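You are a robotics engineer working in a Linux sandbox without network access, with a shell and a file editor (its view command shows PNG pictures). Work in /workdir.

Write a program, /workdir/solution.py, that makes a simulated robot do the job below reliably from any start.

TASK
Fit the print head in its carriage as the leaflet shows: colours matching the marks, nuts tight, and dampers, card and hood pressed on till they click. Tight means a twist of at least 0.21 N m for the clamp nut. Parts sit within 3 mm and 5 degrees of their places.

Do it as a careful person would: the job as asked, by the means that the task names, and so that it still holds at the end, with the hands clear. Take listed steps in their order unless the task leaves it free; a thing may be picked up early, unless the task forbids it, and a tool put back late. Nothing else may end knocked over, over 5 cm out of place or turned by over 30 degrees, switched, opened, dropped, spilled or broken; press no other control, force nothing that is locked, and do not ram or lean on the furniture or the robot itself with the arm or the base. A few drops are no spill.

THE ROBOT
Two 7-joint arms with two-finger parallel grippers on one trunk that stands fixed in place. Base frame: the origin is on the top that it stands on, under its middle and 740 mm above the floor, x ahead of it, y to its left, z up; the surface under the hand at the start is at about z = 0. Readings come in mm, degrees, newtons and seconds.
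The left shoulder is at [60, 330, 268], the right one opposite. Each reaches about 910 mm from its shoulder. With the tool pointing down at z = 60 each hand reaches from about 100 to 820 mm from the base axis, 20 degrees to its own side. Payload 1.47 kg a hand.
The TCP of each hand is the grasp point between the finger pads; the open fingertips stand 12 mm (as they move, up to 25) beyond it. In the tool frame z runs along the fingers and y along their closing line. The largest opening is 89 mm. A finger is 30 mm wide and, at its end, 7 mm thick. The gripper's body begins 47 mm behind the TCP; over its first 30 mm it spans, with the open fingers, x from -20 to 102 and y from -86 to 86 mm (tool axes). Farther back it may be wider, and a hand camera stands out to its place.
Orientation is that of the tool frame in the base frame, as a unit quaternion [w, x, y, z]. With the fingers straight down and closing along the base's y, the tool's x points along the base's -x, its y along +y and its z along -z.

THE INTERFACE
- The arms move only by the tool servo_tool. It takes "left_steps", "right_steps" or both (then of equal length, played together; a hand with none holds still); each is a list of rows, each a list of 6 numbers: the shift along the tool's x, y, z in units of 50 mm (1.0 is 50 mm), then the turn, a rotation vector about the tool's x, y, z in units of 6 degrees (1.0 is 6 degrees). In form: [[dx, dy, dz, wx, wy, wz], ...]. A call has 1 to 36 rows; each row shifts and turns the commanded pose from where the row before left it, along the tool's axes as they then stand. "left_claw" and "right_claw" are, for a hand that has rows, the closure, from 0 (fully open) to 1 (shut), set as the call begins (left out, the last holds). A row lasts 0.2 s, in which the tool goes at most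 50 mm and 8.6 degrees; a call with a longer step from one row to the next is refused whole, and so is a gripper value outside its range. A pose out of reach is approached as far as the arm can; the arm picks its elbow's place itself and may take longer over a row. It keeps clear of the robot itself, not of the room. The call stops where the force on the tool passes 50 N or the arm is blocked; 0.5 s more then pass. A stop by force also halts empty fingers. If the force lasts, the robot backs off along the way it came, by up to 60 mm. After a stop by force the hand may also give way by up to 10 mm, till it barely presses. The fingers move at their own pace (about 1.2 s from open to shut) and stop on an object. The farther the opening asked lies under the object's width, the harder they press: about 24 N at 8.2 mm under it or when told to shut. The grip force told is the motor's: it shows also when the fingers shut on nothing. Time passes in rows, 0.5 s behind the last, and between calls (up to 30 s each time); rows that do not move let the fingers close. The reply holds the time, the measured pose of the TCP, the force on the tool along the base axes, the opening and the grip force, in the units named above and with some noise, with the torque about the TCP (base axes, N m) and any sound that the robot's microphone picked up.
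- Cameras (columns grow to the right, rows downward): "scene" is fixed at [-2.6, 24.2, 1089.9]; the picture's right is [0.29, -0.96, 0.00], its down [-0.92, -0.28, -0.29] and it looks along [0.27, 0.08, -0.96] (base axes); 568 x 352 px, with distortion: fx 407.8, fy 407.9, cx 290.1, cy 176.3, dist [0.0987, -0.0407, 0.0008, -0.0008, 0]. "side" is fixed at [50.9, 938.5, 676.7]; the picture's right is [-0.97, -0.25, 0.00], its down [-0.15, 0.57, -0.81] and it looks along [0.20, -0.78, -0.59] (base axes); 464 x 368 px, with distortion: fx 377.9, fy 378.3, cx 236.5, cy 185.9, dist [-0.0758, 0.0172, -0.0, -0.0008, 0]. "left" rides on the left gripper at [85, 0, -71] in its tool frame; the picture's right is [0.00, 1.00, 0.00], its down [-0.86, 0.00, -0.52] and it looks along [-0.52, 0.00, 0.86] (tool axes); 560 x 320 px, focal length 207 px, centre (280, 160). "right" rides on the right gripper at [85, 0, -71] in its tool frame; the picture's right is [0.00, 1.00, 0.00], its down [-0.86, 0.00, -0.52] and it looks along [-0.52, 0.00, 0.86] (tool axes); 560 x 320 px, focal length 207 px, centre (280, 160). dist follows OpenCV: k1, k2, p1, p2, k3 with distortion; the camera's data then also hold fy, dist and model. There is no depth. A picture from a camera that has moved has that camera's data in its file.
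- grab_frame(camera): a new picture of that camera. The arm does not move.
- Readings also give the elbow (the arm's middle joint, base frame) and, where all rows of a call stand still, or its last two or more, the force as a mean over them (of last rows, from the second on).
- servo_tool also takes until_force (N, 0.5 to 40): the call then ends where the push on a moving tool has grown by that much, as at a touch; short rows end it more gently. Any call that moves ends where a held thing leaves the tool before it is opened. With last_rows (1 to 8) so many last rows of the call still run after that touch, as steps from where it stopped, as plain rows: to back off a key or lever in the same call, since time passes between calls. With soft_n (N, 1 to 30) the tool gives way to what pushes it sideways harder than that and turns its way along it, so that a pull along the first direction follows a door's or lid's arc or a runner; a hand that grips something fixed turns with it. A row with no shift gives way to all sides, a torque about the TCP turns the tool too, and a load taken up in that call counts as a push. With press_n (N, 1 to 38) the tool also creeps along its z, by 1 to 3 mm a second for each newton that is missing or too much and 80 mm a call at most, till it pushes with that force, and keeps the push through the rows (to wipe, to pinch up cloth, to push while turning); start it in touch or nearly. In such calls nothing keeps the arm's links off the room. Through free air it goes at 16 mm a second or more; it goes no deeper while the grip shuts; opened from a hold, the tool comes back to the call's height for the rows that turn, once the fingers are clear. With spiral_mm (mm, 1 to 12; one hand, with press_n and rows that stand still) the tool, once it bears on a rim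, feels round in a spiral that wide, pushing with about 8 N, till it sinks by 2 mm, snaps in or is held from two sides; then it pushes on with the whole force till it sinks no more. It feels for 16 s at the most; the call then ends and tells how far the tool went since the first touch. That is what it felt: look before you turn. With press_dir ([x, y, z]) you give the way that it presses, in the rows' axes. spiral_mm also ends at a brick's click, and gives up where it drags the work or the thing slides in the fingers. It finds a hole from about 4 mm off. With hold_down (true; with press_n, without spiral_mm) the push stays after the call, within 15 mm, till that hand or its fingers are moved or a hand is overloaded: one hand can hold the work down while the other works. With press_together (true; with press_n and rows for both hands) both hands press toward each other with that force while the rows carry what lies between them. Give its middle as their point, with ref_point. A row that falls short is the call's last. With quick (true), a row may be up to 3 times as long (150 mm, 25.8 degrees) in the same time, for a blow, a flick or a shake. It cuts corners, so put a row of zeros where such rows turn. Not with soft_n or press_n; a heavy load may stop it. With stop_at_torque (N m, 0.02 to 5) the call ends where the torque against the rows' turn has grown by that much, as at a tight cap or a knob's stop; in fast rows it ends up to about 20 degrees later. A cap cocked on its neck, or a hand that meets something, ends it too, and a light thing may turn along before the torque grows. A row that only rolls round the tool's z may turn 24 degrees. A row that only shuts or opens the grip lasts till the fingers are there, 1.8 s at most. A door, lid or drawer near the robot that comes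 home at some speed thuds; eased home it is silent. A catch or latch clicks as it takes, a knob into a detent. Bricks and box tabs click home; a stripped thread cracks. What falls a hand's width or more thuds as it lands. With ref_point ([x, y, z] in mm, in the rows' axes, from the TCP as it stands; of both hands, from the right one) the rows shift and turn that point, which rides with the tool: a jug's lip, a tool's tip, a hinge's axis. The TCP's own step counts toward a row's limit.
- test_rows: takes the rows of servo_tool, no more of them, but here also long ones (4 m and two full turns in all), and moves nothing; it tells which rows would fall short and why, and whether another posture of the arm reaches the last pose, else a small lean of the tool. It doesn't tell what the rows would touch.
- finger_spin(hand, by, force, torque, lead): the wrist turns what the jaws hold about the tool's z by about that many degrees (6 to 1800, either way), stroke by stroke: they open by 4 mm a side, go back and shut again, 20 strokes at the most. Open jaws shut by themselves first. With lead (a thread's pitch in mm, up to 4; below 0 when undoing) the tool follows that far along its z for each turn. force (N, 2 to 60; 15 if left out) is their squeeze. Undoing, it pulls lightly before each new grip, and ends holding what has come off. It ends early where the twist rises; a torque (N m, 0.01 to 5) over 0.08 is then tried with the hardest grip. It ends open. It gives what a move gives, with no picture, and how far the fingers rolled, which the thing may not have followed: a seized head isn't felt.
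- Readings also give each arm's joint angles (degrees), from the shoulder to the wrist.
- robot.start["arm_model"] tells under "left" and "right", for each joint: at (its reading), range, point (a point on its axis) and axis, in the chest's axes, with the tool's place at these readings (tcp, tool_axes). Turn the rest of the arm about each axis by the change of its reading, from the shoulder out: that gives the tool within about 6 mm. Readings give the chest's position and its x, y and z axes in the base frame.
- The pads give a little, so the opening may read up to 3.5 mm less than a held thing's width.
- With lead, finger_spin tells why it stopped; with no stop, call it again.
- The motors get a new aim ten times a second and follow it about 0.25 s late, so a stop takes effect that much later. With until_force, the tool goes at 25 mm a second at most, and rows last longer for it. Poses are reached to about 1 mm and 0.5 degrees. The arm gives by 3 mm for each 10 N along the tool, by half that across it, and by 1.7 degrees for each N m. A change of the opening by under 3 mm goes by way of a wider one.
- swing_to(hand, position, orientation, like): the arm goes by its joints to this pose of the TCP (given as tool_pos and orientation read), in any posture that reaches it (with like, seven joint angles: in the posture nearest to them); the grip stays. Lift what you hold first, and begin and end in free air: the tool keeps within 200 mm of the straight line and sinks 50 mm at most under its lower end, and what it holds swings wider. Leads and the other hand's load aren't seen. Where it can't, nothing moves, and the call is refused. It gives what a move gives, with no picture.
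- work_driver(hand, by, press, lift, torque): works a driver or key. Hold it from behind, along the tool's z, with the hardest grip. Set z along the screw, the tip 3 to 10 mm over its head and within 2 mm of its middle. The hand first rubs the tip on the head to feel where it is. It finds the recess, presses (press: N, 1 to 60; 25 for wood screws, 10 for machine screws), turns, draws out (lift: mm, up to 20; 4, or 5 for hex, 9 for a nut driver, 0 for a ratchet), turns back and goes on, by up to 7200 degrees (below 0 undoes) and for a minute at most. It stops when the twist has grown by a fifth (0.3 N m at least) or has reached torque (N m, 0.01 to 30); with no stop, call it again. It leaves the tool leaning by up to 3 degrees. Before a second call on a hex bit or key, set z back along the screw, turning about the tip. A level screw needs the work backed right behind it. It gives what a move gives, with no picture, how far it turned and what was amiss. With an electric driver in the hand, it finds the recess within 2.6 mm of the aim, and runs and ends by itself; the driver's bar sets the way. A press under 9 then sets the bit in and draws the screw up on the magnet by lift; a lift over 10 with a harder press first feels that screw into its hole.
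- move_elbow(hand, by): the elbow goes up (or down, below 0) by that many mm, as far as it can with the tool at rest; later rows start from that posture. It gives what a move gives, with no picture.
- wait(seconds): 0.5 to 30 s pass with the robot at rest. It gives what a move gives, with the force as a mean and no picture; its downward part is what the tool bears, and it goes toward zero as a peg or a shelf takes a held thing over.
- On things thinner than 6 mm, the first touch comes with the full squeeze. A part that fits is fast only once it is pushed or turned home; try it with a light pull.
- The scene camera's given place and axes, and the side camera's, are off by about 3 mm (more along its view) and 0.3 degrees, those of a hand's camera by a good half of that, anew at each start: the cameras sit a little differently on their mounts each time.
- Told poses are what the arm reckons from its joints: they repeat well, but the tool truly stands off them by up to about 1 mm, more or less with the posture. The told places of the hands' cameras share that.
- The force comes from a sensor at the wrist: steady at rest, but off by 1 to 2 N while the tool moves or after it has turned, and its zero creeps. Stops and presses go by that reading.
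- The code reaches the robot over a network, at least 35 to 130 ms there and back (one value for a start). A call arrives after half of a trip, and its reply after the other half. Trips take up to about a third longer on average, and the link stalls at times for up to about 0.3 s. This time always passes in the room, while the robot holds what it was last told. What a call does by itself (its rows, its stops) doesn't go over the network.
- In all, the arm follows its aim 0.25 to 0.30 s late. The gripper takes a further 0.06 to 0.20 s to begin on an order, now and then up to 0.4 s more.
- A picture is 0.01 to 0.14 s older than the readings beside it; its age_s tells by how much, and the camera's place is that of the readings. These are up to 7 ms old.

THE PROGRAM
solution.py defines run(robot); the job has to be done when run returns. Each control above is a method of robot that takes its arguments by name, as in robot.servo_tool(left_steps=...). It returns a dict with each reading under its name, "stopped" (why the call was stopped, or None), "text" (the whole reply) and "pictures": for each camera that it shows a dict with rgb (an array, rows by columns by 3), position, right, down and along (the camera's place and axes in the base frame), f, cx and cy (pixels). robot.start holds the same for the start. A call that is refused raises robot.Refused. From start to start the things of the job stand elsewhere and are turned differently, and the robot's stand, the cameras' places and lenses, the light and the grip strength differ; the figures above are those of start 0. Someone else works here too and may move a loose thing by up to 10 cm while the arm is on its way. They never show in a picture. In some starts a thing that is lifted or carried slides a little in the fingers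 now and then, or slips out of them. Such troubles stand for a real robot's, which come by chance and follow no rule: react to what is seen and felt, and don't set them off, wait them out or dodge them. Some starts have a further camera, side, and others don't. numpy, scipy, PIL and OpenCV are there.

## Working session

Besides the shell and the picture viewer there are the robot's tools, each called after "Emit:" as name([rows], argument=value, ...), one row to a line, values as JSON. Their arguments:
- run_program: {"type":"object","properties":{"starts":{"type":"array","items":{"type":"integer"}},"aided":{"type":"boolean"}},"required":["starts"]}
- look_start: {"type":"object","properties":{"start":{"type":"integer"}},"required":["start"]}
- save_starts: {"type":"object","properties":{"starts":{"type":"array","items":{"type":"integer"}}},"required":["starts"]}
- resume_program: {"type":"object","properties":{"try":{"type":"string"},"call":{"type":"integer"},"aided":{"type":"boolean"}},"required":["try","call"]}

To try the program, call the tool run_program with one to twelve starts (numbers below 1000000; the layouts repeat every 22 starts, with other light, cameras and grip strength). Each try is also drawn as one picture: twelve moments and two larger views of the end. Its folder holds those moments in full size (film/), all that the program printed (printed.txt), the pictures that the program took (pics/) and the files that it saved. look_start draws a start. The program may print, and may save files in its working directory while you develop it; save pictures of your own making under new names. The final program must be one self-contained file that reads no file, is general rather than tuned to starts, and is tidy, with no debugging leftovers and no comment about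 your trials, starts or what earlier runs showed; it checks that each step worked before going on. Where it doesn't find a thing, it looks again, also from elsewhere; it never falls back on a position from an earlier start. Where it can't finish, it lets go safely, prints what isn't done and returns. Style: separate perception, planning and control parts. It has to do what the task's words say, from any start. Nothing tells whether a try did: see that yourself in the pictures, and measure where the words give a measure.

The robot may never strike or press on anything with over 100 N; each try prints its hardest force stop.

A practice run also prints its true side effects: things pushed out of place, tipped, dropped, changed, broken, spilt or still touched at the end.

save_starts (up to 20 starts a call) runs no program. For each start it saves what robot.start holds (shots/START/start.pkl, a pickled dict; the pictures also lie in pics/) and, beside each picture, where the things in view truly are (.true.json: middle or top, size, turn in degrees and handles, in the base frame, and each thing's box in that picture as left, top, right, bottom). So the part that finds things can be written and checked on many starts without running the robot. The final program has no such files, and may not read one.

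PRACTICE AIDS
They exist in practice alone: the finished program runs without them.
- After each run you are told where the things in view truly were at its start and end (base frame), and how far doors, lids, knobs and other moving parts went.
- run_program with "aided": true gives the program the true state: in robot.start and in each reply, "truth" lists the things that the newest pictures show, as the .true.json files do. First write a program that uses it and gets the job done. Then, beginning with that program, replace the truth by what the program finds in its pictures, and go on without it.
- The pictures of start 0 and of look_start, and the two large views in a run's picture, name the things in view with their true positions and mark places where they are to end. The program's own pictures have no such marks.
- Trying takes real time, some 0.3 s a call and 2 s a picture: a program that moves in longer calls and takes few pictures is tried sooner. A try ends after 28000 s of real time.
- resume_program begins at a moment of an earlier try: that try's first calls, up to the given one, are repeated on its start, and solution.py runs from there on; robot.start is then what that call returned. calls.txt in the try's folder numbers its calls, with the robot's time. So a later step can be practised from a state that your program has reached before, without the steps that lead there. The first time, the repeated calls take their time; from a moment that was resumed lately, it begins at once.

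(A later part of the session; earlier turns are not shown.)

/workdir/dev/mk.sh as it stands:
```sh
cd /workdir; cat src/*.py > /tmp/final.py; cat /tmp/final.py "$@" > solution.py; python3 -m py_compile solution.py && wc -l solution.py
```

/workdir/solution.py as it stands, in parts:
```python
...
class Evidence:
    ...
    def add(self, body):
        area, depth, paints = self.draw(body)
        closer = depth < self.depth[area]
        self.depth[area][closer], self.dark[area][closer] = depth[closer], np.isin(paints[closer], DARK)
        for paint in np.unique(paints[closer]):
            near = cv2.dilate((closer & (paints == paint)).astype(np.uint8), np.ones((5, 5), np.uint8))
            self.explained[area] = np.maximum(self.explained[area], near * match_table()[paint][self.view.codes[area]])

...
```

Emit:
run_program(starts=[5500,6623,7746,8869,9992,12215,13338,14461,15584,16707,17830,18953])

```text
start 5500: the program ran to its end; ended at 978 s after 427 calls; force stops 0; side effects: none; picture: runs/023_start5500/film.png
truly, at the start (base frame, mm): print head middle [212.0, 418.0, 17.0], turned 77.0 degrees; clamp frame middle [463.0, 281.0, 7.0], turned -81.0 degrees; clamp nut middle [197.0, 96.0, 10.0], turned -7.0 degrees; clamp nut middle [454.0, -87.0, 10.0], turned 122.0 degrees; black damper middle [252.0, 146.0, 20.0], turned -139.0 degrees; cyan damper middle [498.0, -191.0, 20.0], turned -12.0 degrees; magenta damper middle [444.0, 65.0, 20.0], turned -96.0 degrees; yellow damper middle [147.0, 260.0, 20.0], turned -108.0 degrees; white damper middle [434.0, -251.0, 20.0], turned 48.0 degrees; driver card middle [470.0, -19.0, 23.0], turned 8.0 degrees; damper hood middle [389.0, 517.0, 19.0], turned 92.0 degrees; peg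 board middle [365.0, -55.0, 8.0], turned -90.0 degrees; print head leaflet middle [642.0, 110.0, 133.0], turned -93.0 degrees
truly, at the end (base frame, mm): print head middle [340.0, 220.0, 33.0], turned -90.0 degrees; clamp frame middle [341.0, 220.0, 47.0], turned -90.0 degrees; clamp nut middle [340.0, 305.0, 58.0], turned -9.0 degrees; clamp nut middle [340.0, 135.0, 58.0], turned 102.0 degrees; black damper middle [340.0, 264.0, 60.0], turned -90.0 degrees; cyan damper middle [340.0, 242.0, 60.0], turned 90.0 degrees; magenta damper middle [340.0, 220.0, 60.0], turned -90.0 degrees; yellow damper middle [340.0, 198.0, 60.0], turned -90.0 degrees; white damper middle [340.0, 176.0, 60.0], turned 89.0 degrees; driver card middle [398.0, 220.0, 40.0], turned -90.0 degrees; damper hood middle [341.0, 220.0, 67.0], turned 90.0 degrees; peg board middle [365.0, -55.0, 8.0], turned -90.0 degrees
Trying again: the white is crooked in the fingers.
All parts are fitted.
heard snap|snap|snap|snap|snap|snap|snap
mishaps 1 real 1179 cpu 83

start 6623: the program ran to its end; ended at 929 s after 399 calls; force stops 0; side effects: none; picture: runs/023_start6623/film.png
truly, at the start (base frame, mm): print head middle [134.0, -159.0, 17.0], turned -104.0 degrees; clamp frame middle [173.0, 62.0, 7.0], turned -143.0 degrees; clamp nut middle [684.0, -495.0, 10.0], turned 96.0 degrees; clamp nut middle [271.0, -216.0, 10.0], turned 125.0 degrees; black damper middle [461.0, -93.0, 20.0], turned 167.0 degrees; cyan damper middle [419.0, -409.0, 20.0], turned -72.0 degrees; magenta damper middle [533.0, -419.0, 7.0], turned 32.0 degrees; yellow damper middle [568.0, -183.0, 20.0], turned -150.0 degrees; white damper middle [606.0, -290.0, 20.0], turned 41.0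 degrees; driver card middle [570.0, -505.0, 23.0], turned -32.0 degrees; damper hood middle [250.0, -19.0, 19.0], turned -155.0 degrees; print head leaflet middle [633.0, -16.0, 133.0], turned -42.0 degrees; peg board middle [571.0, -363.0, 8.0], turned -48.0 degrees
truly, at the end (base frame, mm): print head middle [368.0, -169.0, 33.0], turned -45.0 degrees; clamp frame middle [369.0, -170.0, 47.0], turned 135.0 degrees; clamp nut middle [428.0, -230.0, 58.0], turned 35.0 degrees; clamp nut middle [308.0, -109.0, 58.0], turned 91.0 degrees; black damper middle [337.0, -138.0, 60.0], turned -45.0 degrees; cyan damper middle [352.0, -154.0, 60.0], turned -45.0 degrees; magenta damper middle [368.0, -169.0, 60.0], turned -45.0 degrees; yellow damper middle [383.0, -185.0, 60.0], turned -45.0 degrees; white damper middle [399.0, -200.0, 60.0], turned 135.0 degrees; driver card middle [409.0, -128.0, 40.0], turned -45.0 degrees; damper hood middle [369.0, -170.0, 67.0], turned 135.0 degrees
All parts are fitted.
heard snap|snap|snap|snap|snap|snap|snap
mishaps 0 real 1132 cpu 77

start 7746: the program ran to its end; ended at 1407 s after 698 calls; force stops 0; side effects: none; picture: runs/023_start7746/film.png
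truly, at the start (base frame, mm): print head middle [132.0, -135.0, 17.0], turned 57.0 degrees; clamp frame middle [181.0, 143.0, 7.0], turned -112.0 degrees; clamp nut middle [763.0, -354.0, 10.0], turned 156.0 degrees; clamp nut middle [323.0, -286.0, 10.0], turned -114.0 degrees; black damper middle [515.0, -286.0, 20.0], turned 136.0 degrees; cyan damper middle [471.0, -111.0, 20.0], turned 38.0 degrees; magenta damper middle [540.0, -310.0, 7.0], turned 46.0 degrees; yellow damper middle [563.0, -295.0, 20.0], turned 46.0 degrees; white damper middle [576.0, -387.0, 15.0], turned 117.0 degrees; driver card middle [549.0, -171.0, 23.0], turned 38.0 degrees; damper hood middle [350.0, 93.0, 19.0], turned -143.0 degrees; peg board middle [530.0, -429.0, 8.0], turned -63.0 degrees; print head leaflet middle [658.0, -22.0, 133.0], turned -44.0 degrees
truly, at the end (base frame, mm): print head middle [368.0, -169.0, 33.0], turned -45.0 degrees; clamp frame middle [369.0, -170.0, 47.0], turned -45.0 degrees; clamp nut middle [428.0, -230.0, 58.0], turned 117.0 degrees; clamp nut middle [308.0, -109.0, 58.0], turned 28.0 degrees; black damper middle [336.0, -138.0, 60.0], turned 135.0 degrees; cyan damper middle [352.0, -154.0, 60.0], turned 135.0 degrees; magenta damper middle [368.0, -169.0, 60.0], turned -45.0 degrees; yellow damper middle [383.0, -185.0, 60.0], turned 135.0 degrees; white damper middle [399.0, -200.0, 60.0], turned -45.0 degrees; driver card middle [409.0, -128.0, 40.0], turned -44.0 degrees; damper hood middle [369.0, -170.0, 67.0], turned -45.0 degrees
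Trying again: the nut 1 has left the fingers.
Trying again: a swing was stopped: stopped (right hand): the held thing left the tool; the commanded pose is now the measured one.
Trying again: the magenta has left the fingers.
Trying again: the fingers missed the magenta.
All parts are fitted.
heard snap|snap|thud|snap|snap|snap|snap|snap
mishaps 4 real 1525 cpu 148

start 8869: the program ran to its end; ended at 872 s after 376 calls; force stops 0; side effects: none; picture: runs/023_start8869/film.png
truly, at the start (base frame, mm): print head middle [269.0, 504.0, 17.0], turned 62.0 degrees; clamp frame middle [194.0, 291.0, 7.0], turned 61.0 degrees; clamp nut middle [473.0, 272.0, 10.0], turned 31.0 degrees; clamp nut middle [164.0, 93.0, 10.0], turned -79.0 degrees; black damper middle [227.0, 63.0, 20.0], turned -134.0 degrees; cyan damper middle [489.0, 193.0, 20.0], turned 12.0 degrees; magenta damper middle [248.0, 141.0, 20.0], turned 14.0 degrees; yellow damper middle [283.0, 45.0, 20.0], turned -72.0 degrees; white damper middle [456.0, 39.0, 20.0], turned -102.0 degrees; driver card middle [271.0, -212.0, 23.0], turned 51.0 degrees; damper hood middle [498.0, 420.0, 19.0], turned 123.0 degrees; print head leaflet middle [636.0, 121.0, 133.0], turned -91.0 degrees; peg board middle [365.0, -55.0, 8.0], turned -90.0 degrees
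truly, at the end (base frame, mm): print head middle [340.0, 220.0, 33.0], turned -90.0 degrees; clamp frame middle [340.0, 221.0, 47.0], turned 90.0 degrees; clamp nut middle [340.0, 135.0, 58.0], turned 48.0 degrees; clamp nut middle [340.0, 305.0, 58.0], turned -47.0 degrees; black damper middle [340.0, 264.0, 60.0], turned -90.0 degrees; cyan damper middle [340.0, 242.0, 60.0], turned 90.0 degrees; magenta damper middle [340.0, 220.0, 60.0], turned 90.0 degrees; yellow damper middle [340.0, 198.0, 60.0], turned -90.0 degrees; white damper middle [340.0, 176.0, 60.0], turned -91.0 degrees; driver card middle [398.0, 220.0, 39.0], turned 90.0 degrees; damper hood middle [340.0, 221.0, 67.0], turned 90.0 degrees; peg board middle [365.0, -55.0, 8.0], turned -90.0 degrees
All parts are fitted.
heard snap|snap|snap|snap|snap|snap|snap
mishaps 0 real 1060 cpu 70

start 9992: the program ran to its end; ended at 969 s after 420 calls; force stops 0; side effects: none; picture: runs/023_start9992/film.png
truly, at the start (base frame, mm): print head middle [193.0, 406.0, 17.0], turned 148.0 degrees; clamp frame middle [338.0, 469.0, 7.0], turned -108.0 degrees; clamp nut middle [277.0, -181.0, 10.0], turned -139.0 degrees; clamp nut middle [439.0, 0.0, 10.0], turned -19.0 degrees; black damper middle [382.0, 80.0, 20.0], turned 71.0 degrees; cyan damper middle [179.0, 175.0, 20.0], turned -84.0 degrees; magenta damper middle [194.0, 35.0, 20.0], turned 75.0 degrees; yellow damper middle [469.0, 202.0, 20.0], turned 124.0 degrees; white damper middle [469.0, 63.0, 20.0], turned 169.0 degrees; driver card middle [480.0, -78.0, 23.0], turned -115.0 degrees; damper hood middle [542.0, 428.0, 19.0], turned -169.0 degrees; print head leaflet middle [629.0, 53.0, 133.0], turned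 -91.0 degrees; peg board middle [365.0, -55.0, 8.0], turned -90.0 degrees
truly, at the end (base frame, mm): print head middle [340.0, 220.0, 33.0], turned -90.0 degrees; clamp frame middle [341.0, 219.0, 47.0], turned -90.0 degrees; clamp nut middle [340.0, 135.0, 58.0], turned -142.0 degrees; clamp nut middle [340.0, 305.0, 58.0], turned 19.0 degrees; black damper middle [340.0, 264.0, 60.0], turned 90.0 degrees; cyan damper middle [340.0, 242.0, 60.0], turned -90.0 degrees; magenta damper middle [340.0, 220.0, 60.0], turned 90.0 degrees; yellow damper middle [340.0, 198.0, 60.0], turned 90.0 degrees; white damper middle [340.0, 176.0, 60.0], turned -90.0 degrees; driver card middle [398.0, 220.0, 39.0], turned -90.0 degrees; damper hood middle [341.0, 219.0, 67.0], turned 90.0 degrees; peg board middle [365.0, -55.0, 8.0], turned -90.0 degrees
All parts are fitted.
heard snap|pop|snap|snap|snap|snap|snap|snap|snap
mishaps 0 real 1169 cpu 82

start 12215: the program ran to its end; ended at 908 s after 397 calls; force stops 0; side effects: none; picture: runs/023_start12215/film.png
truly, at the start (base frame, mm): print head middle [107.0, -50.0, 17.0], turned 54.0 degrees; clamp frame middle [251.0, 42.0, 7.0], turned -56.0 degrees; clamp nut middle [296.0, -321.0, 10.0], turned 135.0 degrees; clamp nut middle [605.0, -229.0, 10.0], turned 102.0 degrees; black damper middle [353.0, -294.0, 20.0], turned 46.0 degrees; cyan damper middle [516.0, -164.0, 20.0], turned 62.0 degrees; magenta damper middle [710.0, -301.0, 20.0], turned 30.0 degrees; yellow damper middle [570.0, -177.0, 20.0], turned 170.0 degrees; white damper middle [365.0, -418.0, 20.0], turned 138.0 degrees; driver card middle [272.0, -257.0, 23.0], turned -115.0 degrees; damper hood middle [183.0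, -236.0, 19.0], turned -151.0 degrees; peg board middle [580.0, -346.0, 8.0], turned -45.0 degrees
truly, at the end (base frame, mm): print head middle [368.0, -169.0, 33.0], turned -45.0 degrees; clamp frame middle [368.0, -170.0, 47.0], turned -45.0 degrees; clamp nut middle [428.0, -230.0, 58.0], turned 121.0 degrees; clamp nut middle [308.0, -109.0, 58.0], turned 145.0 degrees; black damper middle [337.0, -138.0, 60.0], turned 135.0 degrees; cyan damper middle [352.0, -154.0, 60.0], turned 135.0 degrees; magenta damper middle [368.0, -169.0, 60.0], turned 135.0 degrees; yellow damper middle [383.0, -185.0, 60.0], turned 134.0 degrees; white damper middle [399.0, -200.0, 60.0], turned 135.0 degrees; driver card middle [409.0, -128.0, 39.0], turned -45.0 degrees; damper hood middle [368.0, -170.0, 67.0], turned 135.0 degrees
All parts are fitted.
heard snap|snap|snap|snap|snap|snap|snap
mishaps 0 real 1126 cpu 82

start 13338: the program ran to its end; ended at 971 s after 416 calls; force stops 0; side effects: none; picture: runs/023_start13338/film.png
truly, at the start (base frame, mm): print head middle [282.0, 357.0, 17.0], turned 53.0 degrees; clamp frame middle [543.0, 387.0, 7.0], turned -130.0 degrees; clamp nut middle [396.0, 105.0, 10.0], turned 93.0 degrees; clamp nut middle [137.0, 212.0, 10.0], turned 69.0 degrees; black damper middle [270.0, -150.0, 20.0], turned -123.0 degrees; cyan damper middle [183.0, -83.0, 20.0], turned -96.0 degrees; magenta damper middle [59.0, -149.0, 20.0], turned -61.0 degrees; yellow damper middle [211.0, 284.0, 20.0], turned 14.0 degrees; white damper middle [328.0, 20.0, 20.0], turned 154.0 degrees; driver card middle [258.0, -20.0, 23.0], turned -152.0 degrees; damper hood middle [653.0, 318.0, 19.0], turned 53.0 degrees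; print head leaflet middle [521.0, 13.0, 133.0], turned -131.0 degrees
truly, at the end (base frame, mm): print head middle [325.0, 198.0, 33.0], turned -135.0 degrees; clamp frame middle [325.0, 198.0, 47.0], turned -135.0 degrees; clamp nut middle [265.0, 138.0, 58.0], turned -26.0 degrees; clamp nut middle [385.0, 258.0, 58.0], turned 68.0 degrees; black damper middle [357.0, 230.0, 60.0], turned -135.0 degrees; cyan damper middle [341.0, 214.0, 60.0], turned -135.0 degrees; magenta damper middle [325.0, 198.0, 60.0], turned 45.0 degrees; yellow damper middle [310.0, 183.0, 60.0], turned 45.0 degrees; white damper middle [294.0, 167.0, 60.0], turned -135.0 degrees; driver card middle [366.0, 157.0, 40.0], turned -135.0 degrees; damper hood middle [325.0, 198.0, 67.0], turned 45.0 degrees; peg board middle [148.0, -14.0, 8.0], turned -135.0 degrees; print head leaflet middle [521.0, 13.0, 133.0], turned -131.0 degrees
Trying again: the yellow has left the fingers.
All parts are fitted.
heard snap|snap|snap|snap|snap|snap|snap
mishaps 1 real 1211 cpu 84

start 14461: the program ran to its end; ended at 1028 s after 470 calls; force stops 0; side effects: none; picture: runs/023_start14461/film.png
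truly, at the start (base frame, mm): print head middle [220.0, 384.0, 17.0], turned 53.0 degrees; clamp frame middle [255.0, 622.0, 7.0], turned 112.0 degrees; clamp nut middle [213.0, 247.0, 10.0], turned 111.0 degrees; clamp nut middle [233.0, 193.0, 10.0], turned 25.0 degrees; black damper middle [230.0, 61.0, 20.0], turned 167.0 degrees; cyan damper middle [453.0, 379.0, 20.0], turned 116.0 degrees; magenta damper middle [511.0, -211.0, 20.0], turned 97.0 degrees; yellow damper middle [453.0, 95.0, 7.0], turned 161.0 degrees; white damper middle [485.0, 75.0, 20.0], turned -103.0 degrees; driver card middle [181.0, 100.0, 23.0], turned -128.0 degrees; damper hood middle [468.0, 481.0, 19.0], turned -60.0 degrees; peg board middle [365.0, -55.0, 8.0], turned -90.0 degrees; print head leaflet middle [638.0, 96.0, 133.0], turned -86.0 degrees
truly, at the end (base frame, mm): print head middle [340.0, 220.0, 33.0], turned -90.0 degrees; clamp frame middle [341.0, 220.0, 47.0], turned 90.0 degrees; clamp nut middle [340.0, 305.0, 58.0], turned 101.0 degrees; clamp nut middle [340.0, 135.0, 58.0], turned -12.0 degrees; black damper middle [340.0, 264.0, 60.0], turned 90.0 degrees; cyan damper middle [340.0, 242.0, 60.0], turned 90.0 degrees; magenta damper middle [340.0, 220.0, 60.0], turned 90.0 degrees; yellow damper middle [340.0, 198.0, 60.0], turned -90.0 degrees; white damper middle [340.0, 176.0, 60.0], turned -90.0 degrees; driver card middle [398.0, 220.0, 39.0], turned -90.0 degrees; damper hood middle [341.0, 220.0, 67.0], turned -90.0 degrees
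Trying again: the fingers missed the yellow.
All parts are fitted.
heard snap|snap|snap|snap|snap|snap|snap
mishaps 1 real 1258 cpu 88

start 15584: the program ran to its end; ended at 1041 s after 453 calls; force stops 0; side effects: none; picture: runs/023_start15584/film.png
truly, at the start (base frame, mm): print head middle [404.0, 511.0, 17.0], turned -82.0 degrees; clamp frame middle [526.0, 413.0, 7.0], turned -111.0 degrees; clamp nut middle [191.0, 217.0, 10.0], turned 103.0 degrees; clamp nut middle [194.0, 300.0, 10.0], turned -49.0 degrees; black damper middle [159.0, 114.0, 20.0], turned -129.0 degrees; cyan damper middle [89.0, 17.0, 20.0], turned 95.0 degrees; magenta damper middle [233.0, 87.0, 10.0], turned 45.0 degrees; yellow damper middle [174.0, -143.0, 20.0], turned -102.0 degrees; white damper middle [155.0, 256.0, 20.0], turned 90.0 degrees; driver card middle [263.0, -18.0, 23.0], turned 51.0 degrees; damper hood middle [611.0, 269.0, 19.0], turned -65.0 degrees; print head leaflet middle [472.0, -55.0, 133.0], turned -144.0 degrees; peg board middle [148.0, -14.0, 8.0], turned -135.0 degrees
truly, at the end (base frame, mm): print head middle [326.0, 198.0, 33.0], turned -135.0 degrees; clamp frame middle [325.0, 198.0, 47.0], turned -135.0 degrees; clamp nut middle [385.0, 258.0, 58.0], turned 57.0 degrees; clamp nut middle [265.0, 138.0, 58.0], turned -65.0 degrees; black damper middle [357.0, 229.0, 60.0], turned -135.0 degrees; cyan damper middle [341.0, 214.0, 60.0], turned 45.0 degrees; magenta damper middle [326.0, 198.0, 60.0], turned -135.0 degrees; yellow damper middle [310.0, 183.0, 60.0], turned -135.0 degrees; white damper middle [295.0, 167.0, 60.0], turned -135.0 degrees; driver card middle [366.0, 157.0, 39.0], turned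 46.0 degrees; damper hood middle [325.0, 198.0, 67.0], turned -135.0 degrees; print head leaflet middle [472.0, -55.0, 133.0], turned -144.0 degrees; peg board middle [148.0, -14.0, 8.0], turned -135.0 degrees
All parts are fitted.
heard snap|snap|snap|snap|snap|snap|snap
mishaps 1 real 1278 cpu 108

start 16707: the program ran to its end; ended at 881 s after 379 calls; force stops 0; side effects: none; picture: runs/023_start16707/film.png
truly, at the start (base frame, mm): print head middle [156.0, 207.0, 17.0], turned 114.0 degrees; clamp frame middle [269.0, 473.0, 7.0], turned -17.0 degrees; clamp nut middle [443.0, 6.0, 10.0], turned 33.0 degrees; clamp nut middle [250.0, 184.0, 10.0], turned 99.0 degrees; black damper middle [241.0, 92.0, 20.0], turned -57.0 degrees; cyan damper middle [450.0, 313.0, 20.0], turned -160.0 degrees; magenta damper middle [445.0, -107.0, 20.0], turned 69.0 degrees; yellow damper middle [182.0, 25.0, 20.0], turned 55.0 degrees; white damper middle [491.0, 242.0, 20.0], turned 105.0 degrees; driver card middle [505.0, -171.0, 23.0], turned 68.0 degrees; damper hood middle [512.0, 459.0, 19.0], turned -23.0 degrees; print head leaflet middle [638.0, 70.0, 133.0], turned -89.0 degrees; peg board middle [365.0, -55.0, 8.0], turned -90.0 degrees
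truly, at the end (base frame, mm): print head middle [340.0, 220.0, 33.0], turned -90.0 degrees; clamp frame middle [341.0, 220.0, 47.0], turned -90.0 degrees; clamp nut middle [340.0, 305.0, 58.0], turned 18.0 degrees; clamp nut middle [340.0, 135.0, 58.0], turned 68.0 degrees; black damper middle [340.0, 264.0, 60.0], turned -90.0 degrees; cyan damper middle [340.0, 242.0, 60.0], turned -90.0 degrees; magenta damper middle [340.0, 220.0, 60.0], turned 90.0 degrees; yellow damper middle [340.0, 198.0, 60.0], turned -90.0 degrees; white damper middle [340.0, 176.0, 60.0], turned 90.0 degrees; driver card middle [398.0, 220.0, 39.0], turned 90.0 degrees; damper hood middle [341.0, 220.0, 67.0], turned -90.0 degrees; peg board middle [365.0, -55.0, 8.0], turned -90.0 degrees
All parts are fitted.
heard snap|snap|snap|snap|snap|snap|snap
mishaps 0 real 1075 cpu 70

start 17830: the program ran to its end; ended at 1076 s after 468 calls; force stops 0; side effects: none; picture: runs/023_start17830/film.png
truly, at the start (base frame, mm): print head middle [195.0, 382.0, 17.0], turned -154.0 degrees; clamp frame middle [352.0, 478.0, 7.0], turned -84.0 degrees; clamp nut middle [504.0, -84.0, 10.0], turned 121.0 degrees; clamp nut middle [184.0, 218.0, 10.0], turned -91.0 degrees; black damper middle [152.0, 89.0, 20.0], turned -50.0 degrees; cyan damper middle [136.0, 164.0, 20.0], turned 143.0 degrees; magenta damper middle [162.0, -128.0, 20.0], turned 32.0 degrees; yellow damper middle [463.0, 94.0, 20.0], turned -18.0 degrees; white damper middle [483.0, 249.0, 20.0], turned 100.0 degrees; driver card middle [476.0, -163.0, 23.0], turned -47.0 degrees; damper hood middle [517.0, 518.0, 19.0], turned -140.0 degrees; print head leaflet middle [658.0, 101.0, 133.0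], turned -92.0 degrees; peg board middle [365.0, -55.0, 8.0], turned -90.0 degrees
truly, at the end (base frame, mm): print head middle [340.0, 220.0, 33.0], turned -90.0 degrees; clamp frame middle [340.0, 220.0, 47.0], turned -90.0 degrees; clamp nut middle [340.0, 305.0, 58.0], turned 6.0 degrees; clamp nut middle [340.0, 135.0, 58.0], turned 139.0 degrees; black damper middle [340.0, 264.0, 60.0], turned -90.0 degrees; cyan damper middle [340.0, 242.0, 60.0], turned 90.0 degrees; magenta damper middle [340.0, 220.0, 60.0], turned -90.0 degrees; yellow damper middle [340.0, 198.0, 60.0], turned 90.0 degrees; white damper middle [340.0, 176.0, 60.0], turned 90.0 degrees; driver card middle [398.0, 220.0, 39.0], turned -90.0 degrees; damper hood middle [340.0, 220.0, 67.0], turned 90.0 degrees; peg board middle [365.0, -55.0, 8.0], turned -90.0 degrees
Trying again: the head is crooked in the fingers.
Trying again: the nut 1 is not fast.
Trying again: the nut 2 is not fast.
All parts are fitted.
heard snap|snap|snap|snap|snap|snap|snap
mishaps 3 real 1226 cpu 85

start 18953: the program ran to its end; ended at 929 s after 407 calls; force stops 0; side effects: none; picture: runs/023_start18953/film.png
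truly, at the start (base frame, mm): print head middle [365.0, 289.0, 17.0], turned -12.0 degrees; clamp frame middle [173.0, 217.0, 7.0], turned 93.0 degrees; clamp nut middle [405.0, 17.0, 10.0], turned 127.0 degrees; clamp nut middle [379.0, -33.0, 10.0], turned -135.0 degrees; black damper middle [217.0, -117.0, 20.0], turned 40.0 degrees; cyan damper middle [169.0, 25.0, 20.0], turned -126.0 degrees; magenta damper middle [351.0, -82.0, 20.0], turned 154.0 degrees; yellow damper middle [95.0, 123.0, 20.0], turned -23.0 degrees; white damper middle [108.0, -2.0, 20.0], turned -142.0 degrees; driver card middle [-53.0, -118.0, 23.0], turned 116.0 degrees; damper hood middle [556.0, 198.0, 19.0], turned 61.0 degrees; print head leaflet middle [502.0, -133.0, 133.0], turned -139.0 degrees; peg board middle [149.0, -85.0, 8.0], turned -135.0 degrees
truly, at the end (base frame, mm): print head middle [325.0, 127.0, 33.0], turned -135.0 degrees; clamp frame middle [325.0, 128.0, 47.0], turned 45.0 degrees; clamp nut middle [385.0, 187.0, 58.0], turned 90.0 degrees; clamp nut middle [265.0, 67.0, 58.0], turned -148.0 degrees; black damper middle [356.0, 158.0, 60.0], turned 45.0 degrees; cyan damper middle [341.0, 143.0, 60.0], turned -135.0 degrees; magenta damper middle [325.0, 127.0, 60.0], turned -135.0 degrees; yellow damper middle [309.0, 112.0, 60.0], turned 45.0 degrees; white damper middle [294.0, 96.0, 60.0], turned -135.0 degrees; driver card middle [366.0, 86.0, 40.0], turned -135.0 degrees; damper hood middle [325.0, 128.0, 67.0], turned 45.0 degrees; print head leaflet middle [502.0, -133.0, 133.0], turned -139.0 degrees; peg board middle [149.0, -85.0, 8.0], turned -135.0 degrees
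All parts are fitted.
heard snap|snap|snap|snap|snap|snap|snap
mishaps 0 real 1201 cpu 100
```

```bash
cd /workdir; grep -h -A1 SLOW runs/023_*/trace.txt | cut -c1-140 | head -20; echo; grep -n "finge\|tighten\|!!" runs/023_start17830/trace.txt | cut -c1-330; echo; grep -n "heard\|> secure\|> advance" runs/023_start9992/trace.txt | cut -c1-170 | sed -n 4,14p; grep -n "!!" -B2 runs/023_start15584/trace.txt | cut -c1-150
```

```text
 SLOW 0.9 cpu 4.1 #7
 #7 swing r  t9 p(210.4,-589.8,326.2) F(-0.2,-0.1,0.0) op88.7 q(-60,-35,0,132,0,83,146)
--
 SLOW 0.8 cpu 0.0 #25
 #25 swing r  t34 p(416.3,-138.7,170.8) F(-0.2,-0.4,-0.1) op88.7 q(37,-8,-9,136,-1,52,-1)
--
  SLOW 0.8 cpu 0.5 #124
  #124 swing r  t203 p(594.1,-212.6,109.8) F(-0.2,0.1,0.0) op68.4 q(12,22,-0,108,0,50,-108)
--
 SLOW 0.7 cpu 0.1 #141
 #141 swing r  t229 p(308.3,-109.9,133.5) F(-0.3,-0.4,-0.3) op28.1 q(43,-19,-2,153,-1,46,87)
--
  SLOW 0.7 cpu 0.2 #367
  #367 swing l  t863 p(388.2,75.5,285.0) F(0.1,1.4,0.1) op88.7 q(35,-12,2,120,1,72,108)
  SLOW 0.8 cpu 0.0 #368
  #368 swing l  t865 p(201.6,-235.7,118.8) F(0.4,1.7,0.1) op88.7 q(75,28,1,98,-1,54,77)
--
  SLOW 0.8 cpu 0.0 #371
  #371 swing l  t870 p(182.1,-217.6,119.2) F(0.1,1.3,0.1) op88.7 q(88,24,-12,104,6,53,163)
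--

86:  !! line_up Mishap the head is crooked in the fingers
311:  #155 finge r {'by': 1800, 'force': 20, 'torque': 0.3, 'lead': 1.0} t323 p(340.3,304.9,85.2) F(0.0,-0.2,0.2) op42.1  fingers rolled: 1090.0 strokes: 7
312:  #156 finge r {'by': 1800, 'force': 20, 'torque': 0.3, 'lead': 1.0} t383 p(340.6,304.9,85.4) F(-0.2,-0.3,-0.3) op42.5  fingers rolled: 900.0 strokes: 6
313:  #157 finge r {'by': 1800, 'force': 20, 'torque': 0.3, 'lead': 1.0} t417 p(340.2,305.5,85.2) F(0.0,0.1,-0.1) op41.0  fingers rolled: 206.0 strokes: 4 stopped: the twist at the wrist rose to the torque asked for
314:  = tighten  False 
317:  !! finish Mishap the nut 1 is not fast
360:  #186 finge l {'by': 1800, 'force': 20, 'torque': 0.3, 'lead': 1.0} t481 p(340.1,304.9,77.1) F(1.1,0.4,0.9) op42.1  fingers rolled: 35.0 strokes: 2 stopped: the twist at the wrist rose to the torque asked for
361:  = tighten  True 
438:  #220 finge r {'by': 1800, 'force': 20, 'torque': 0.3, 'lead': 1.0} t600 p(340.8,135.3,83.6) F(0.3,0.2,-0.1) op41.8  fingers rolled: 1120.0 strokes: 7
439:  #221 finge r {'by': 1800, 'force': 20, 'torque': 0.3, 'lead': 1.0} t661 p(340.8,134.9,83.1) F(-0.2,0.2,-0.1) op41.8  fingers rolled: 900.0 strokes: 6
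440:  #222 finge r {'by': 1800, 'force': 20, 'torque': 0.3, 'lead': 1.0} t685 p(341.2,134.3,83.0) F(-0.2,0.1,0.0) op41.8  fingers rolled: 133.0 strokes: 3 stopped: the twist at the wrist rose to the torque asked for
441:  = tighten  False 
444:  !! finish Mishap the nut 2 is not fast
486:  #247 finge r {'by': 1800, 'force': 20, 'torque': 0.3, 'lead': 1.0} t733 p(340.7,135.1,77.0) F(0.1,-0.1,-0.1) op41.8  fingers rolled: 1.0 strokes: 2 stopped: the twist at the wrist rose to the torque asked for
487:  = tighten  True 

234:> advance nut 1
311:> advance nut 2
380:> advance black
437:  #222 servo l {'until_force': 5.0} t667 p(334.7,264.3,88.7) F(0.2,-0.2,0.8) op14.1  heard: snap stopped in row 9 (left hand): TOUCH H=0.2 held(5.6,0.0,48.5)(0.1,-0.0
440:  #223 servo l {'left_claw': 0.71} t668 p(334.1,265.3,88.6) F(0.0,0.0,-0.2) op25.9  heard: pop
445:> secure black
448: #229 servo l {'until_force': 5.0} t678 p(340.7,263.8,104.7) F(-0.3,-0.2,1.1) op0.0  heard: snap stopped in row 11 (left hand): TOUCH
451:> advance cyan
508:  #258 servo r {'until_force': 5.0} t719 p(339.7,237.0,81.6) F(0.6,0.0,-0.4) op30.1  heard: snap stopped in row 9 (right hand): TOUCH H=0.0 held(5.5,-0.1,41.6)(-0.0,0
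516:> advance magenta
572:  #288 servo r {'until_force': 5.0} t763 p(339.5,214.3,81.7) F(0.3,0.3,0.4) op30.1  heard: snap stopped in row 10 (right hand): TOUCH H=0.2 held(5.9,-0.1,41.5)(-0.0,-
407- > locate cyan
408-  #190 swing l  t621 p(-109.4,188.3,314.8) F(0.3,-0.2,-0.2) op68.4 q(142,-52,-1,143,-1,89,67)
409:  !! travel there is no free way
```

```bash
cd /workdir && grep -h SLOW runs/023_*/trace.txt | awk '{print $2}' | sort -n | uniq -c | tr '\n' ';'; grep -h -c " swing " runs/023_*/trace.txt | paste -sd+ | bc; grep -A1 "SLOW [1-9]\.[1-9]\|SLOW [2-9]" runs/023_*/trace.txt | cut -c1-170; grep -h REFUSED runs/023_*/trace.txt | wc -l; grep -h "finge [lr]" runs/023_*/trace.txt | grep "rose to" | sed 's/.*p(\([^)]*\)).*/\1/' | cut -d, -f3 | tr '\n' ' '; grep "next_move\|!!" runs/023_start7746/trace.txt | cut -c1-130
```

```text
     18 0.7;     55 0.8;     36 0.9;     13 1.0;      2 1.1;      2 1.2;runs/023_start13338/trace.txt: SLOW 1.1 cpu 3.7 #7
runs/023_start13338/trace.txt- #7 swing l  t9 p(211.3,589.7,326.5) F(-1.2,-1.2,1.2) op88.9 q(-60,-35,0,132,0,83,164)
--
runs/023_start17830/trace.txt: SLOW 1.2 cpu 3.9 #7
runs/023_start17830/trace.txt- #7 swing l  t9 p(211.0,590.6,326.2) F(1.0,0.7,0.5) op88.9 q(-60,-35,0,132,0,83,147)
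--
runs/023_start5500/trace.txt: SLOW 1.1 cpu 4.0 #7
runs/023_start5500/trace.txt- #7 swing l  t9 p(211.5,590.1,326.0) F(-0.1,0.3,-0.1) op88.8 q(-60,-35,0,132,0,83,142)
--
runs/023_start9992/trace.txt:  SLOW 1.2 cpu 0.0 #66
runs/023_start9992/trace.txt-  #66 swing r  t125 p(218.6,-301.4,432.1) F(-2.2,-0.1,1.1) op88.8 q(41,-54,-0,124,162,-80,-118) OFF(45,-86,-1,142,-20,94,61)
4
78.5 76.5 79.5 78.5 78.6 80.0 79.9 80.1 79.5 77.8 85.2 77.1 83.0 77.0 79.6 77.8 78.5 79.3 78.1 79.0 77.7 78.1 79.1 77.4 78.8 78.1  = next_move head plan[head left c6.4 lean0/0 g(0.0,0.0,36.6) op60/56] [2s]
 = next_move frame plan[frame left c6.2 lean0/0 g(5.0,0.0,22.8) op72/68] 
 = next_move nut 1 plan[nut 1 right c5.4 lean0/0 g(0.0,0.0,30.0) op44/35] 
  !! line_up Mishap the nut 1 has left the fingers
 = next_move nut 1 plan[nut 1 right c17.4 lean60/30 g(0.0,14.7,-8.0) op44/40] [4s]
 = next_move nut 1 plan[nut 1 right c10.7 lean0/62 g(0.0,20.0,17.0) op44/40] [3s]
 = next_move nut 1 plan[nut 1 right c4.6 lean0/0 g(0.0,0.0,30.0) op44/35] 
 = next_move nut 2 plan[nut 2 right c4.6 lean0/0 g(0.0,0.0,30.0) op44/40] 
 = next_move black plan[black right c1.8 lean0/0 g(0.0,0.0,45.0) op30/26] 
 = next_move cyan plan[cyan right c3.6 lean0/0 g(-5.0,0.0,41.7) op46/42] [2s]
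 = next_move magenta plan[magenta right c2.5 lean0/0 g(-18.9,0.0,18.0) op46/42] [4s]
 = next_move magenta plan[magenta right c17.5 lean45/45 g(-22.9,0.0,40.9) op46/42] [2s]
 = next_move magenta plan[magenta right c3.3 lean0/0 g(-5.0,0.0,41.7) op46/42] 
 !! travel a swing was stopped: stopped (right hand): the held thing left the tool; the commanded pose is now the measured one
 = next_move magenta plan[magenta right c14.1 lean30/60 g(25.6,0.0,27.0) op38/42] [3s]
  !! set_down Mishap the magenta has left the fingers
 = next_move magenta plan[magenta right c11.3 lean30/60 g(-23.1,0.0,31.4) op46/42] [2s]
  !! take Mishap the fingers missed the magenta
 = next_move magenta plan[magenta right c11.3 lean30/60 g(23.1,0.0,31.4) op46/42] [2s]
 = next_move magenta plan[magenta right c3.5 lean0/0 g(5.0,0.0,41.7) op46/42] 
 = next_move yellow plan[yellow right c3.4 lean0/0 g(-5.0,0.0,41.7) op46/42] [2s]
 = next_move white plan[white right c9.0 lean30/60 g(0.0,16.4,27.5) op30/26] [5s]
 = next_move white plan[white right c3.5 lean0/0 g(5.0,0.0,41.7) op46/42] [2s]
 = next_move card plan[card right c2.2 lean0/0 g(5.0,0.0,52.1) op28/24] 
 = next_move hood plan[hood right c1.7 lean0/0 g(0.0,0.0,32.8) op65/61] bash: bc: command not found
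```

```bash
cd /workdir && sh dev/mk.sh && awk 'length>120{print FILENAME":"FNR": "length}' solution.py; python3 - <<'E'
import ast,re,collections
s=open('/workdir/solution.py').read(); t=ast.parse(s)
w=collections.Counter(re.findall(r'[A-Za-z_]\w*',s))
names=set()
for n in ast.walk(t):
    if isinstance(n,(ast.FunctionDef,ast.ClassDef)): names.add(n.name)
    elif isinstance(n,ast.Name) and isinstance(n.ctx,ast.Store): names.add(n.id)
    elif isinstance(n,ast.Attribute) and isinstance(n.ctx,ast.Store): names.add(n.attr)
    elif isinstance(n,ast.alias): names.add(n.asname or n.name)
print('used once:',[n for n in names if w[n]<2])
for n in ast.walk(t):
    if isinstance(n,ast.FunctionDef):
        used={x.id for x in ast.walk(n) if isinstance(x,ast.Name) and isinstance(x.ctx,ast.Load)}
        un=[a.arg for a in n.args.args if a.arg not in used and a.arg!='self']+[x.id for x in ast.walk(n) if isinstance(x,ast.Name) and isinstance(x.ctx,ast.Store) and x.id not in used and x.id!='_']
        if un: print(n.name,un)
E
grep -n -i "truth\|open(\|pickle\|trial\|debug\|print(" solution.py; cat src/10_shape.py | head -80
```

```text
2305 solution.py
used once: []
2286:                print(f"Trying again: {mishap}.")
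2302:        print("All parts are fitted.")
2304:        print(f"Stopped: {mishap}. Not done: {', '.join(job.undone())}.")

# ======================================================================================
# Shapes
# ======================================================================================

Solid = namedtuple("Solid", "low high paint axis")  # A block, or with an axis the rod that fills it.
Body = namedtuple("Body", "shape pose")


def block(size_x, size_y, bottom, top, paint, x=0.0, y=0.0, axis=None):
    return Solid((x - size_x / 2, y - size_y / 2, bottom), (x + size_x / 2, y + size_y / 2, top), paint, axis)


def rod(diameter, bottom, top, paint, x=0.0, y=0.0):
    return block(diameter, diameter, bottom, top, paint, x, y, axis=2)


def ring(outer, inner, bottom, top, paint):
    wall_x, wall_y = (outer[0] - inner[0]) / 2, (outer[1] - inner[1]) / 2
    return [solid for side in (-1, 1) for solid in (
        block(outer[0], wall_y, bottom, top, paint, y=side * (outer[1] - wall_y) / 2),
        block(wall_x, outer[1], bottom, top, paint, x=side * (outer[0] - wall_x) / 2))]


# Colours of upward faces in a picture that is scaled so that the bench has its own colour.
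PAINTS = {
    "bench": (190, 175, 148), "dark": (62, 62, 64), "black": (50, 49, 48), "steel": (185, 183, 178),
    "cream": (212, 205, 185), "grey": (140, 142, 145), "red": (178, 48, 35), "orange": (218, 115, 52),
    "cyan": (55, 150, 205), "magenta": (205, 70, 135), "yellow": (222, 190, 55), "white": (218, 215, 208),
    "green": (62, 135, 78), "brass": (175, 135, 45), "glass": (155, 150, 143), "slate": (108, 122, 135),
    "label": (208, 203, 192), "paper": (200, 196, 186), "print": (95, 85, 80), "any": (128, 128, 128),
}
# Darkest and brightest shade, sheen, and warmth of the shade, for the paints that have little colour.
LIGHTING = {
    "bench": (0.5, 1.08, 0, 0.2), "dark": (0.4, 1.1, 45, 1), "black": (0.4, 1, 70, 1), "steel": (0.55, 1.4, 10, 1),
    "cream": (0.8, 1.25, 10, 1), "grey": (0.55, 1.15, 20, 1.3), "white": (0.65, 1.2, 10, 1.1),
    "glass": (0.7, 1.2, 15, 1), "label": (0.6, 1.2, 10, 1.6), "paper": (0.75, 1.25, 10, 1),
    "slate": (0.6, 1.2, 25, 0.6),
}
PAINT = {name: index for index, name in enumerate(PAINTS)}
GLOSSY = [PAINT["steel"], PAINT["brass"]]
DARK = [PAINT["black"], PAINT["dark"], PAINT["grey"]]
PALE = [PAINT["white"], PAINT["glass"]]
PALETTE = np.array(list(PAINTS.values()), np.float32)


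class Shape:
    """A rigid thing made of painted blocks and rods that are square to its own axes."""

    def __init__(self, solids):
        self.solids = solids
        self.lows = np.array([s.low for s in solids], float)
        self.highs = np.array([s.high for s in solids], float)
        self.centres, self.halves = (self.lows + self.highs) / 2, (self.highs - self.lows) / 2
        self.radial = np.array([np.zeros(3) if s.axis is None else 1 - np.eye(3)[s.axis] for s in solids])
        self.paints = np.array([PAINT[s.paint] for s in solids])
        self.low, self.high = self.lows.min(0), self.highs.max(0)
        self.middle = (self.low + self.high) / 2
        self.corners = box_corners(self.low, self.high)
        self.hulls = [self._hull(s) for s in solids]
        self.points = np.vstack(self.hulls)
        self._edges = {}

    @staticmethod
    def _circle(solid, count):
        """Unit vectors round a rod's axis, with that axis and the rod's radius."""
        a, b, axis = np.roll(np.eye(3), 2 - solid.axis, axis=0)
        angles = (np.arange(count)[:, None] + 0.5) * 2 * np.pi / count
        return a * np.cos(angles) + b * np.sin(angles), axis, a @ np.subtract(solid.high, solid.low) / 2

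    @staticmethod
    def _ends(solid):
        ends = np.tile(np.add(solid.low, solid.high) / 2, (2, 1))
        ends[:, solid.axis] = solid.low[solid.axis], solid.high[solid.axis]
        return ends

    def _hull(self, solid):
        if solid.axis is None:
            return box_corners(solid.low, solid.high)
        spokes, _, radius = self._circle(solid, 16)
```

```bash
cd /workdir && cat src/22_search.py | sed -n 1,230p
```

```text
def match_of(paints, codes, depths):
    """How well pixels match paints. Before a known thing, glass may have any colour."""
    return np.maximum(match_table()[paints, codes], np.float16(0.6) * ((paints == PAINT["glass"]) & (depths < 5000)))


class Evidence:
    """What is left to explain in a view, or in a window of it, besides the bench and the known bodies."""

    def __init__(self, view, bodies, window=None):
        self.view, self.limits = view, window or (0, 0, *view.size)
        left, top, right, bottom = self.limits
        self.depth = np.zeros(view.valid.shape, np.float32)
        self.depth[top + 1:bottom - 1, left + 1:right - 1] = 5000
        self.depth *= view.valid
        self.bench = match_table()[0][view.codes].astype(np.float32)
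        self.explained, self.dark = self.bench.copy(), np.zeros(view.valid.shape, bool)
        for body in [*view.robot, *bodies]:
            self.add(body)

    def draw(self, body):
        """The rows and columns that a body may cover, and its distances and paints there."""
        window = self.view.window(body, 2) or (0, 0, 0, 0)
        left, top = np.maximum(window[:2], self.limits[:2])
        right, bottom = np.maximum(np.minimum(window[2:], self.limits[2:]), (left, top))
        pixels = np.stack(np.meshgrid(np.arange(left, right), np.arange(top, bottom)), axis=-1)
        rays = self.view.rays(pixels.reshape(-1, 2)) @ body.pose[:3, :3]
        depth, paint, _, glass = body.shape.cast(apply(inverse(body.pose), self.view.eye), rays)
        paint[glass < depth] = PAINT["glass"]
        size = pixels.shape[:2]
        return np.s_[top:bottom, left:right], np.minimum(depth, glass).reshape(size), paint.reshape(size)

    def add(self, body):
        area, depth, paints = self.draw(body)
        closer = depth < self.depth[area]
        self.depth[area][closer], self.dark[area][closer] = depth[closer], np.isin(paints[closer], DARK)
        for paint in np.unique(paints[closer]):
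            near = cv2.dilate((closer & (paints == paint)).astype(np.uint8), np.ones((5, 5), np.uint8))
            self.explained[area] = np.maximum(self.explained[area], near * match_table()[paint][self.view.codes[area]])

    def rate(self, shape, poses):
        """For many poses of a shape: how much more of the view it would explain, and how much of it would show."""
        places, normals, areas, paints = shape.skin
        local = (inverse(self.view.pose) @ poses).astype(np.float32)
        x, y, z = np.moveaxis(local[:, :3, :3] @ places.T + local[:, :3, 3:], 1, 0)
        eyes = -np.einsum("nij,ni->nj", local[:, :3, :3], local[:, :3, 3])
        square = x * x + y * y + z * z
        columns, rows = (np.clip(side / np.maximum(z, 1) * np.float32(focal) + np.float32(centre + 0.5), 0, size - 1)
                         .astype(int) for side, focal, centre, size in
                         zip((x, y), self.view.focal, self.view.centre, self.view.size))
        pixels = rows * self.view.size[0] + columns
        weight = np.maximum(eyes @ normals.T - (places * normals).sum(1), 0) / square * areas.astype(np.float32)
        weight *= square < (self.depth.take(pixels) + 4) ** 2
        gain = match_of(paints, self.view.codes.take(pixels), self.depth.take(pixels)) - self.explained.take(pixels)
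        return np.array([(weight * gain).sum(1), weight.sum(1)])

    def rate_exactly(self, body):
        """As `rate`, for one pose and pixel by pixel. Black on dark and pale on the bench count for a little."""
        area, depth, paints = self.draw(body)
        shown = depth < self.depth[area] + 4
        explained = self.explained[area] * np.where(self.dark[area] & np.isin(paints, DARK), 0.65, 1)
        explained -= 0.2 * self.bench[area] * np.isin(paints, PALE)
        gain = match_of(paints[shown], self.view.codes[area][shown], self.depth[area][shown]) - explained[shown]
        weight = depth[shown] / self.view.focal.prod()
        return np.array([weight @ gain, weight.sum()])

    def from_above(self, places, paints):
        """For a grid of places: unexplained paint of these kinds, bench, and how well each place is seen."""
        unexplained = np.maximum(match_table()[paints].max(0)[self.view.codes] - self.explained, 0)
        layers = self.view.sample(self.view.project(places), np.dstack([unexplained, self.bench, self.depth]))
        distance = np.linalg.norm(places - self.view.eye, axis=-1)
        weight = (distance < layers[..., 2] + 25) * 300 / distance
        return np.array([layers[..., 0] * weight, layers[..., 1] * weight, weight])


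def likely_places(evidence, places, paints, width, count):
    """The places of a grid where a patch of these paints, about this wide, lies alone on the bench."""
    paint, bench, weight = sum((each.from_above(places, paints) for each in evidence), np.zeros((3, *places.shape[:2])))
    cell = norm(places[0, 1] - places[0, 0])

    def mean(layer, spread):
        return cv2.GaussianBlur(layer, None, spread / cell) / (cv2.GaussianBlur(weight, None, spread / cell) + 0.1)

    merit = (mean(paint, width / 3) - mean(paint, width)) * np.minimum(mean(bench, width / 2 + 25), 0.45) ** 2
    found = []
    while len(found) < count and merit.max() > 0.002:
        found.append(places[np.unravel_index(merit.argmax(), merit.shape)])
        merit[np.linalg.norm(places - found[-1], axis=-1) < width] = 0
    return found


def shaken(poses, centre, spreads, random):
    """The poses, each shifted and turned at random about the shape's centre.

    The spreads are for shifts along and turns about the base axes and, if there are nine, turns about its own.
    """
    noise = random.normal(size=(len(poses), len(spreads))) * spreads
    result = poses.copy()
    result[:, :3, :3] = Rotation.from_rotvec(noise[:, 3:6], degrees=True).as_matrix() @ poses[:, :3, :3]
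    if len(spreads) > 6:
        result[:, :3, :3] = result[:, :3, :3] @ Rotation.from_rotvec(noise[:, 6:], degrees=True).as_matrix()
    result[:, :3, 3] += noise[:, :3] + (poses - result)[:, :3, :3] @ centre
    return result


def best_pose(evidence, shape, poses, spreads, rounds=5):
    """Improves the best of these poses by ever smaller random changes, and gives the very best."""
    random = np.random.default_rng(0)
    for done in range(rounds + 1):
        gains = sum(each.rate(shape, poses) for each in evidence)[0]
        best = poses[np.argsort(-gains)[:max(16 >> done, 3)]]
        copies = np.repeat(best, 200 // len(best), axis=0)
        poses = np.concatenate([best, shaken(copies, shape.middle, np.multiply(spreads, 0.7 ** done), random)])
    return poses[0]


def scattered(rest, place, radius, count, yaws=(-180, 180)):
    """Random poses of a thing that rests on the bench in this way, near this place."""
    random = np.random.default_rng(0)
    places = np.asarray(place)[:2] + random.normal(size=(count, 2)) * np.divide(radius, 2)
    return flat_poses(places, random.uniform(*yaws, count)) @ rest


def likeness(evidence, body):
    """From -1, where the views show bare bench, to 1, where they show just this body; 0 if it is hidden."""
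    gain, weight = sum((each.rate_exactly(body) for each in evidence), np.zeros(2))
    return gain / (weight + 0.3)


# A body as found: how well its colours and its edges agree with the pictures; and grades for the merit of that.
Finding = namedtuple("Finding", "body likeness support")
CERTAIN, SURE, LIKELY = 0.62, 0.5, 0.3


def merit_of(finding):
    return np.clip(finding.likeness, 0, 0.6) ** (1 / 3) * finding.support ** (2 / 3)


def grid_of(pose, xs, ys, height, cell=5.0):
    return apply(pose, np.stack(np.meshgrid(np.arange(*xs, cell), np.arange(*ys, cell), [height]), axis=-1)[:, :, 0])


def raised(places, bodies):
    """These places on the bench, raised onto whatever of these bodies stands there."""
    eye, flat = Z * 1e5, places.reshape(-1, 3)
    depths = [shape.cast(apply(inverse(pose), eye), unit(flat - eye) @ pose[:3, :3])[0] for shape, pose in bodies]
    heights = np.maximum(np.linalg.norm(flat - eye, axis=1) - np.min(depths, axis=0), 0)
    return places + heights.reshape(*places.shape[:-1], 1) * Z


def tumbled(shape, place, radius, count, others):
    """Random poses of a thing that has fallen near this place, onto the bench or the other bodies."""
    random, span, cell = np.random.default_rng(0), (-250, 250), 2.5
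    ground = raised(grid_of(shift(*place[:2]), span, span, 0, cell), others)
    spots = random.permutation(shape.skin[0])[:120].T

    def landed(poses):
        x, y, z = np.moveaxis(poses[:, :3, :3] @ spots + poses[:, :3, 3:], 1, 0)
        columns, rows = (np.clip((side - first) / cell + 0.5, 0, len(ground) - 1).astype(int)
                         for side, first in zip((x, y), ground[0, 0]))
        poses[:, 2, 3] += (ground[rows, columns, 2] - z).max(1)
        return poses

    poses = scattered(shift(*-shape.middle), place, radius, count)
    poses = landed(shaken(poses, shape.middle, (0, 0, 0, 70, 70, 0), random))
    for spread in (30, 30, 20, 15, 10, 5):
        rolled = landed(shaken(poses, shape.middle, (2, 2, 0, spread, spread, 0), random))
        lower = (rolled - poses)[:, 2] @ [*shape.middle, 1] < 0
        poses[lower] = rolled[lower]
    return poses


def find_at(evidence, kind, place, others):
    """The pose of a thing of this kind, flat on the bench near this place, that explains the most."""
    shape, width = SHAPES[kind], KINDS[kind].width
    views, results = [each.view for each in evidence], []
    for lie in KINDS[kind].lies:
        rest = shift(z=max(place[2] - shape.middle[2], 0)) @ resting(shape, lie)
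        pose = best_pose(evidence, shape, scattered(rest, place, width / 3.5, int(7 * width)),
                         (width / 20 + 1, width / 20 + 1, 0, 0, 0, 600 / width), rounds=4)
        for half_turn in (0, 180) if kind in ("carriage", "head") or tilt_of(pose) % 180 > 1 else (0,):
            body = Body(shape, about(middle_of(Body(shape, pose)), turn(Z * half_turn)) @ pose)
            results.append((sum(each.rate_exactly(body) for each in evidence)[0] * (0.93 if any(lie) else 1), body))
    results.sort(key=lambda result: -result[0])
    findings = []
    for _, body in results[:2 if kind in ("carriage", "head") else 1]:
        body, support = refine(views, body, others, (3, 3, 0, 0, 0, 5), (3, 2))
        findings.append(Finding(body, likeness(evidence, body), support))
    return max(findings, key=merit_of)


def find_anywhere(evidence, kind, places, others, not_at=()):
    """The best finding of a thing of this kind over a grid of places, or None."""
    paints = [PAINT[paint] for paint in KINDS[kind].paints]
    findings = []
    for place in likely_places(evidence, places, paints, KINDS[kind].width, 5 + len(not_at)):
        if any(norm(place - wrong) < 25 for wrong in not_at):
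            continue
        probe = Body(SHAPES[kind], shift(*place - SHAPES[kind].middle))
        shown = sorted(evidence, key=lambda each: -each.rate(probe.shape, probe.pose[None])[1, 0])
        findings.append(find_at(shown[:4], kind, place, others))
        if merit_of(findings[-1]) > SURE:
            break
    return max(findings, key=merit_of, default=None)


def find_leaflet(evidence, carriage):
    """The leaflet stands behind the carriage and faces it."""
    shape = SHAPES["leaflet"]
    guesses = carriage @ scattered(turn(X * LEAFLET_LEAN), (0, 220), (300, 100), 5000, (-20, 20))
    return Body(LEAFLET_STAND, best_pose(evidence, shape, guesses, (14, 14, 0, 0, 0, 4), rounds=7))


def find_bench(evidence, carriage):
    """How far the bench reaches along the carriage's x and y: to where its colour ends all along a line."""
    span, cell = (-1000, 1000), 10
    _, bench, weight = sum(each.from_above(grid_of(carriage, span, span, 0, cell), [0]) for each in evidence)
    share, seen, ticks, limits = bench / (weight + 1e-6), weight > 0, np.arange(*span, cell), []
    for axis, side in itertools.product((1, 0), (-1, 1)):
        lines, known = (np.moveaxis(layer, axis, 0)[::side, np.abs(ticks) < 400] for layer in (share, seen))
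        known = known[:-3] & known[3:]
        drop = ((lines[:-3] - lines[3:]) * known).sum(1) / (known.sum(1) + 10) * (side * ticks[::side][:-3] > 280)
        limits.append(ticks[::side][drop.argmax()] if drop.max() > 0.2 else side * 800)
    return limits[:2], limits[2:]
```

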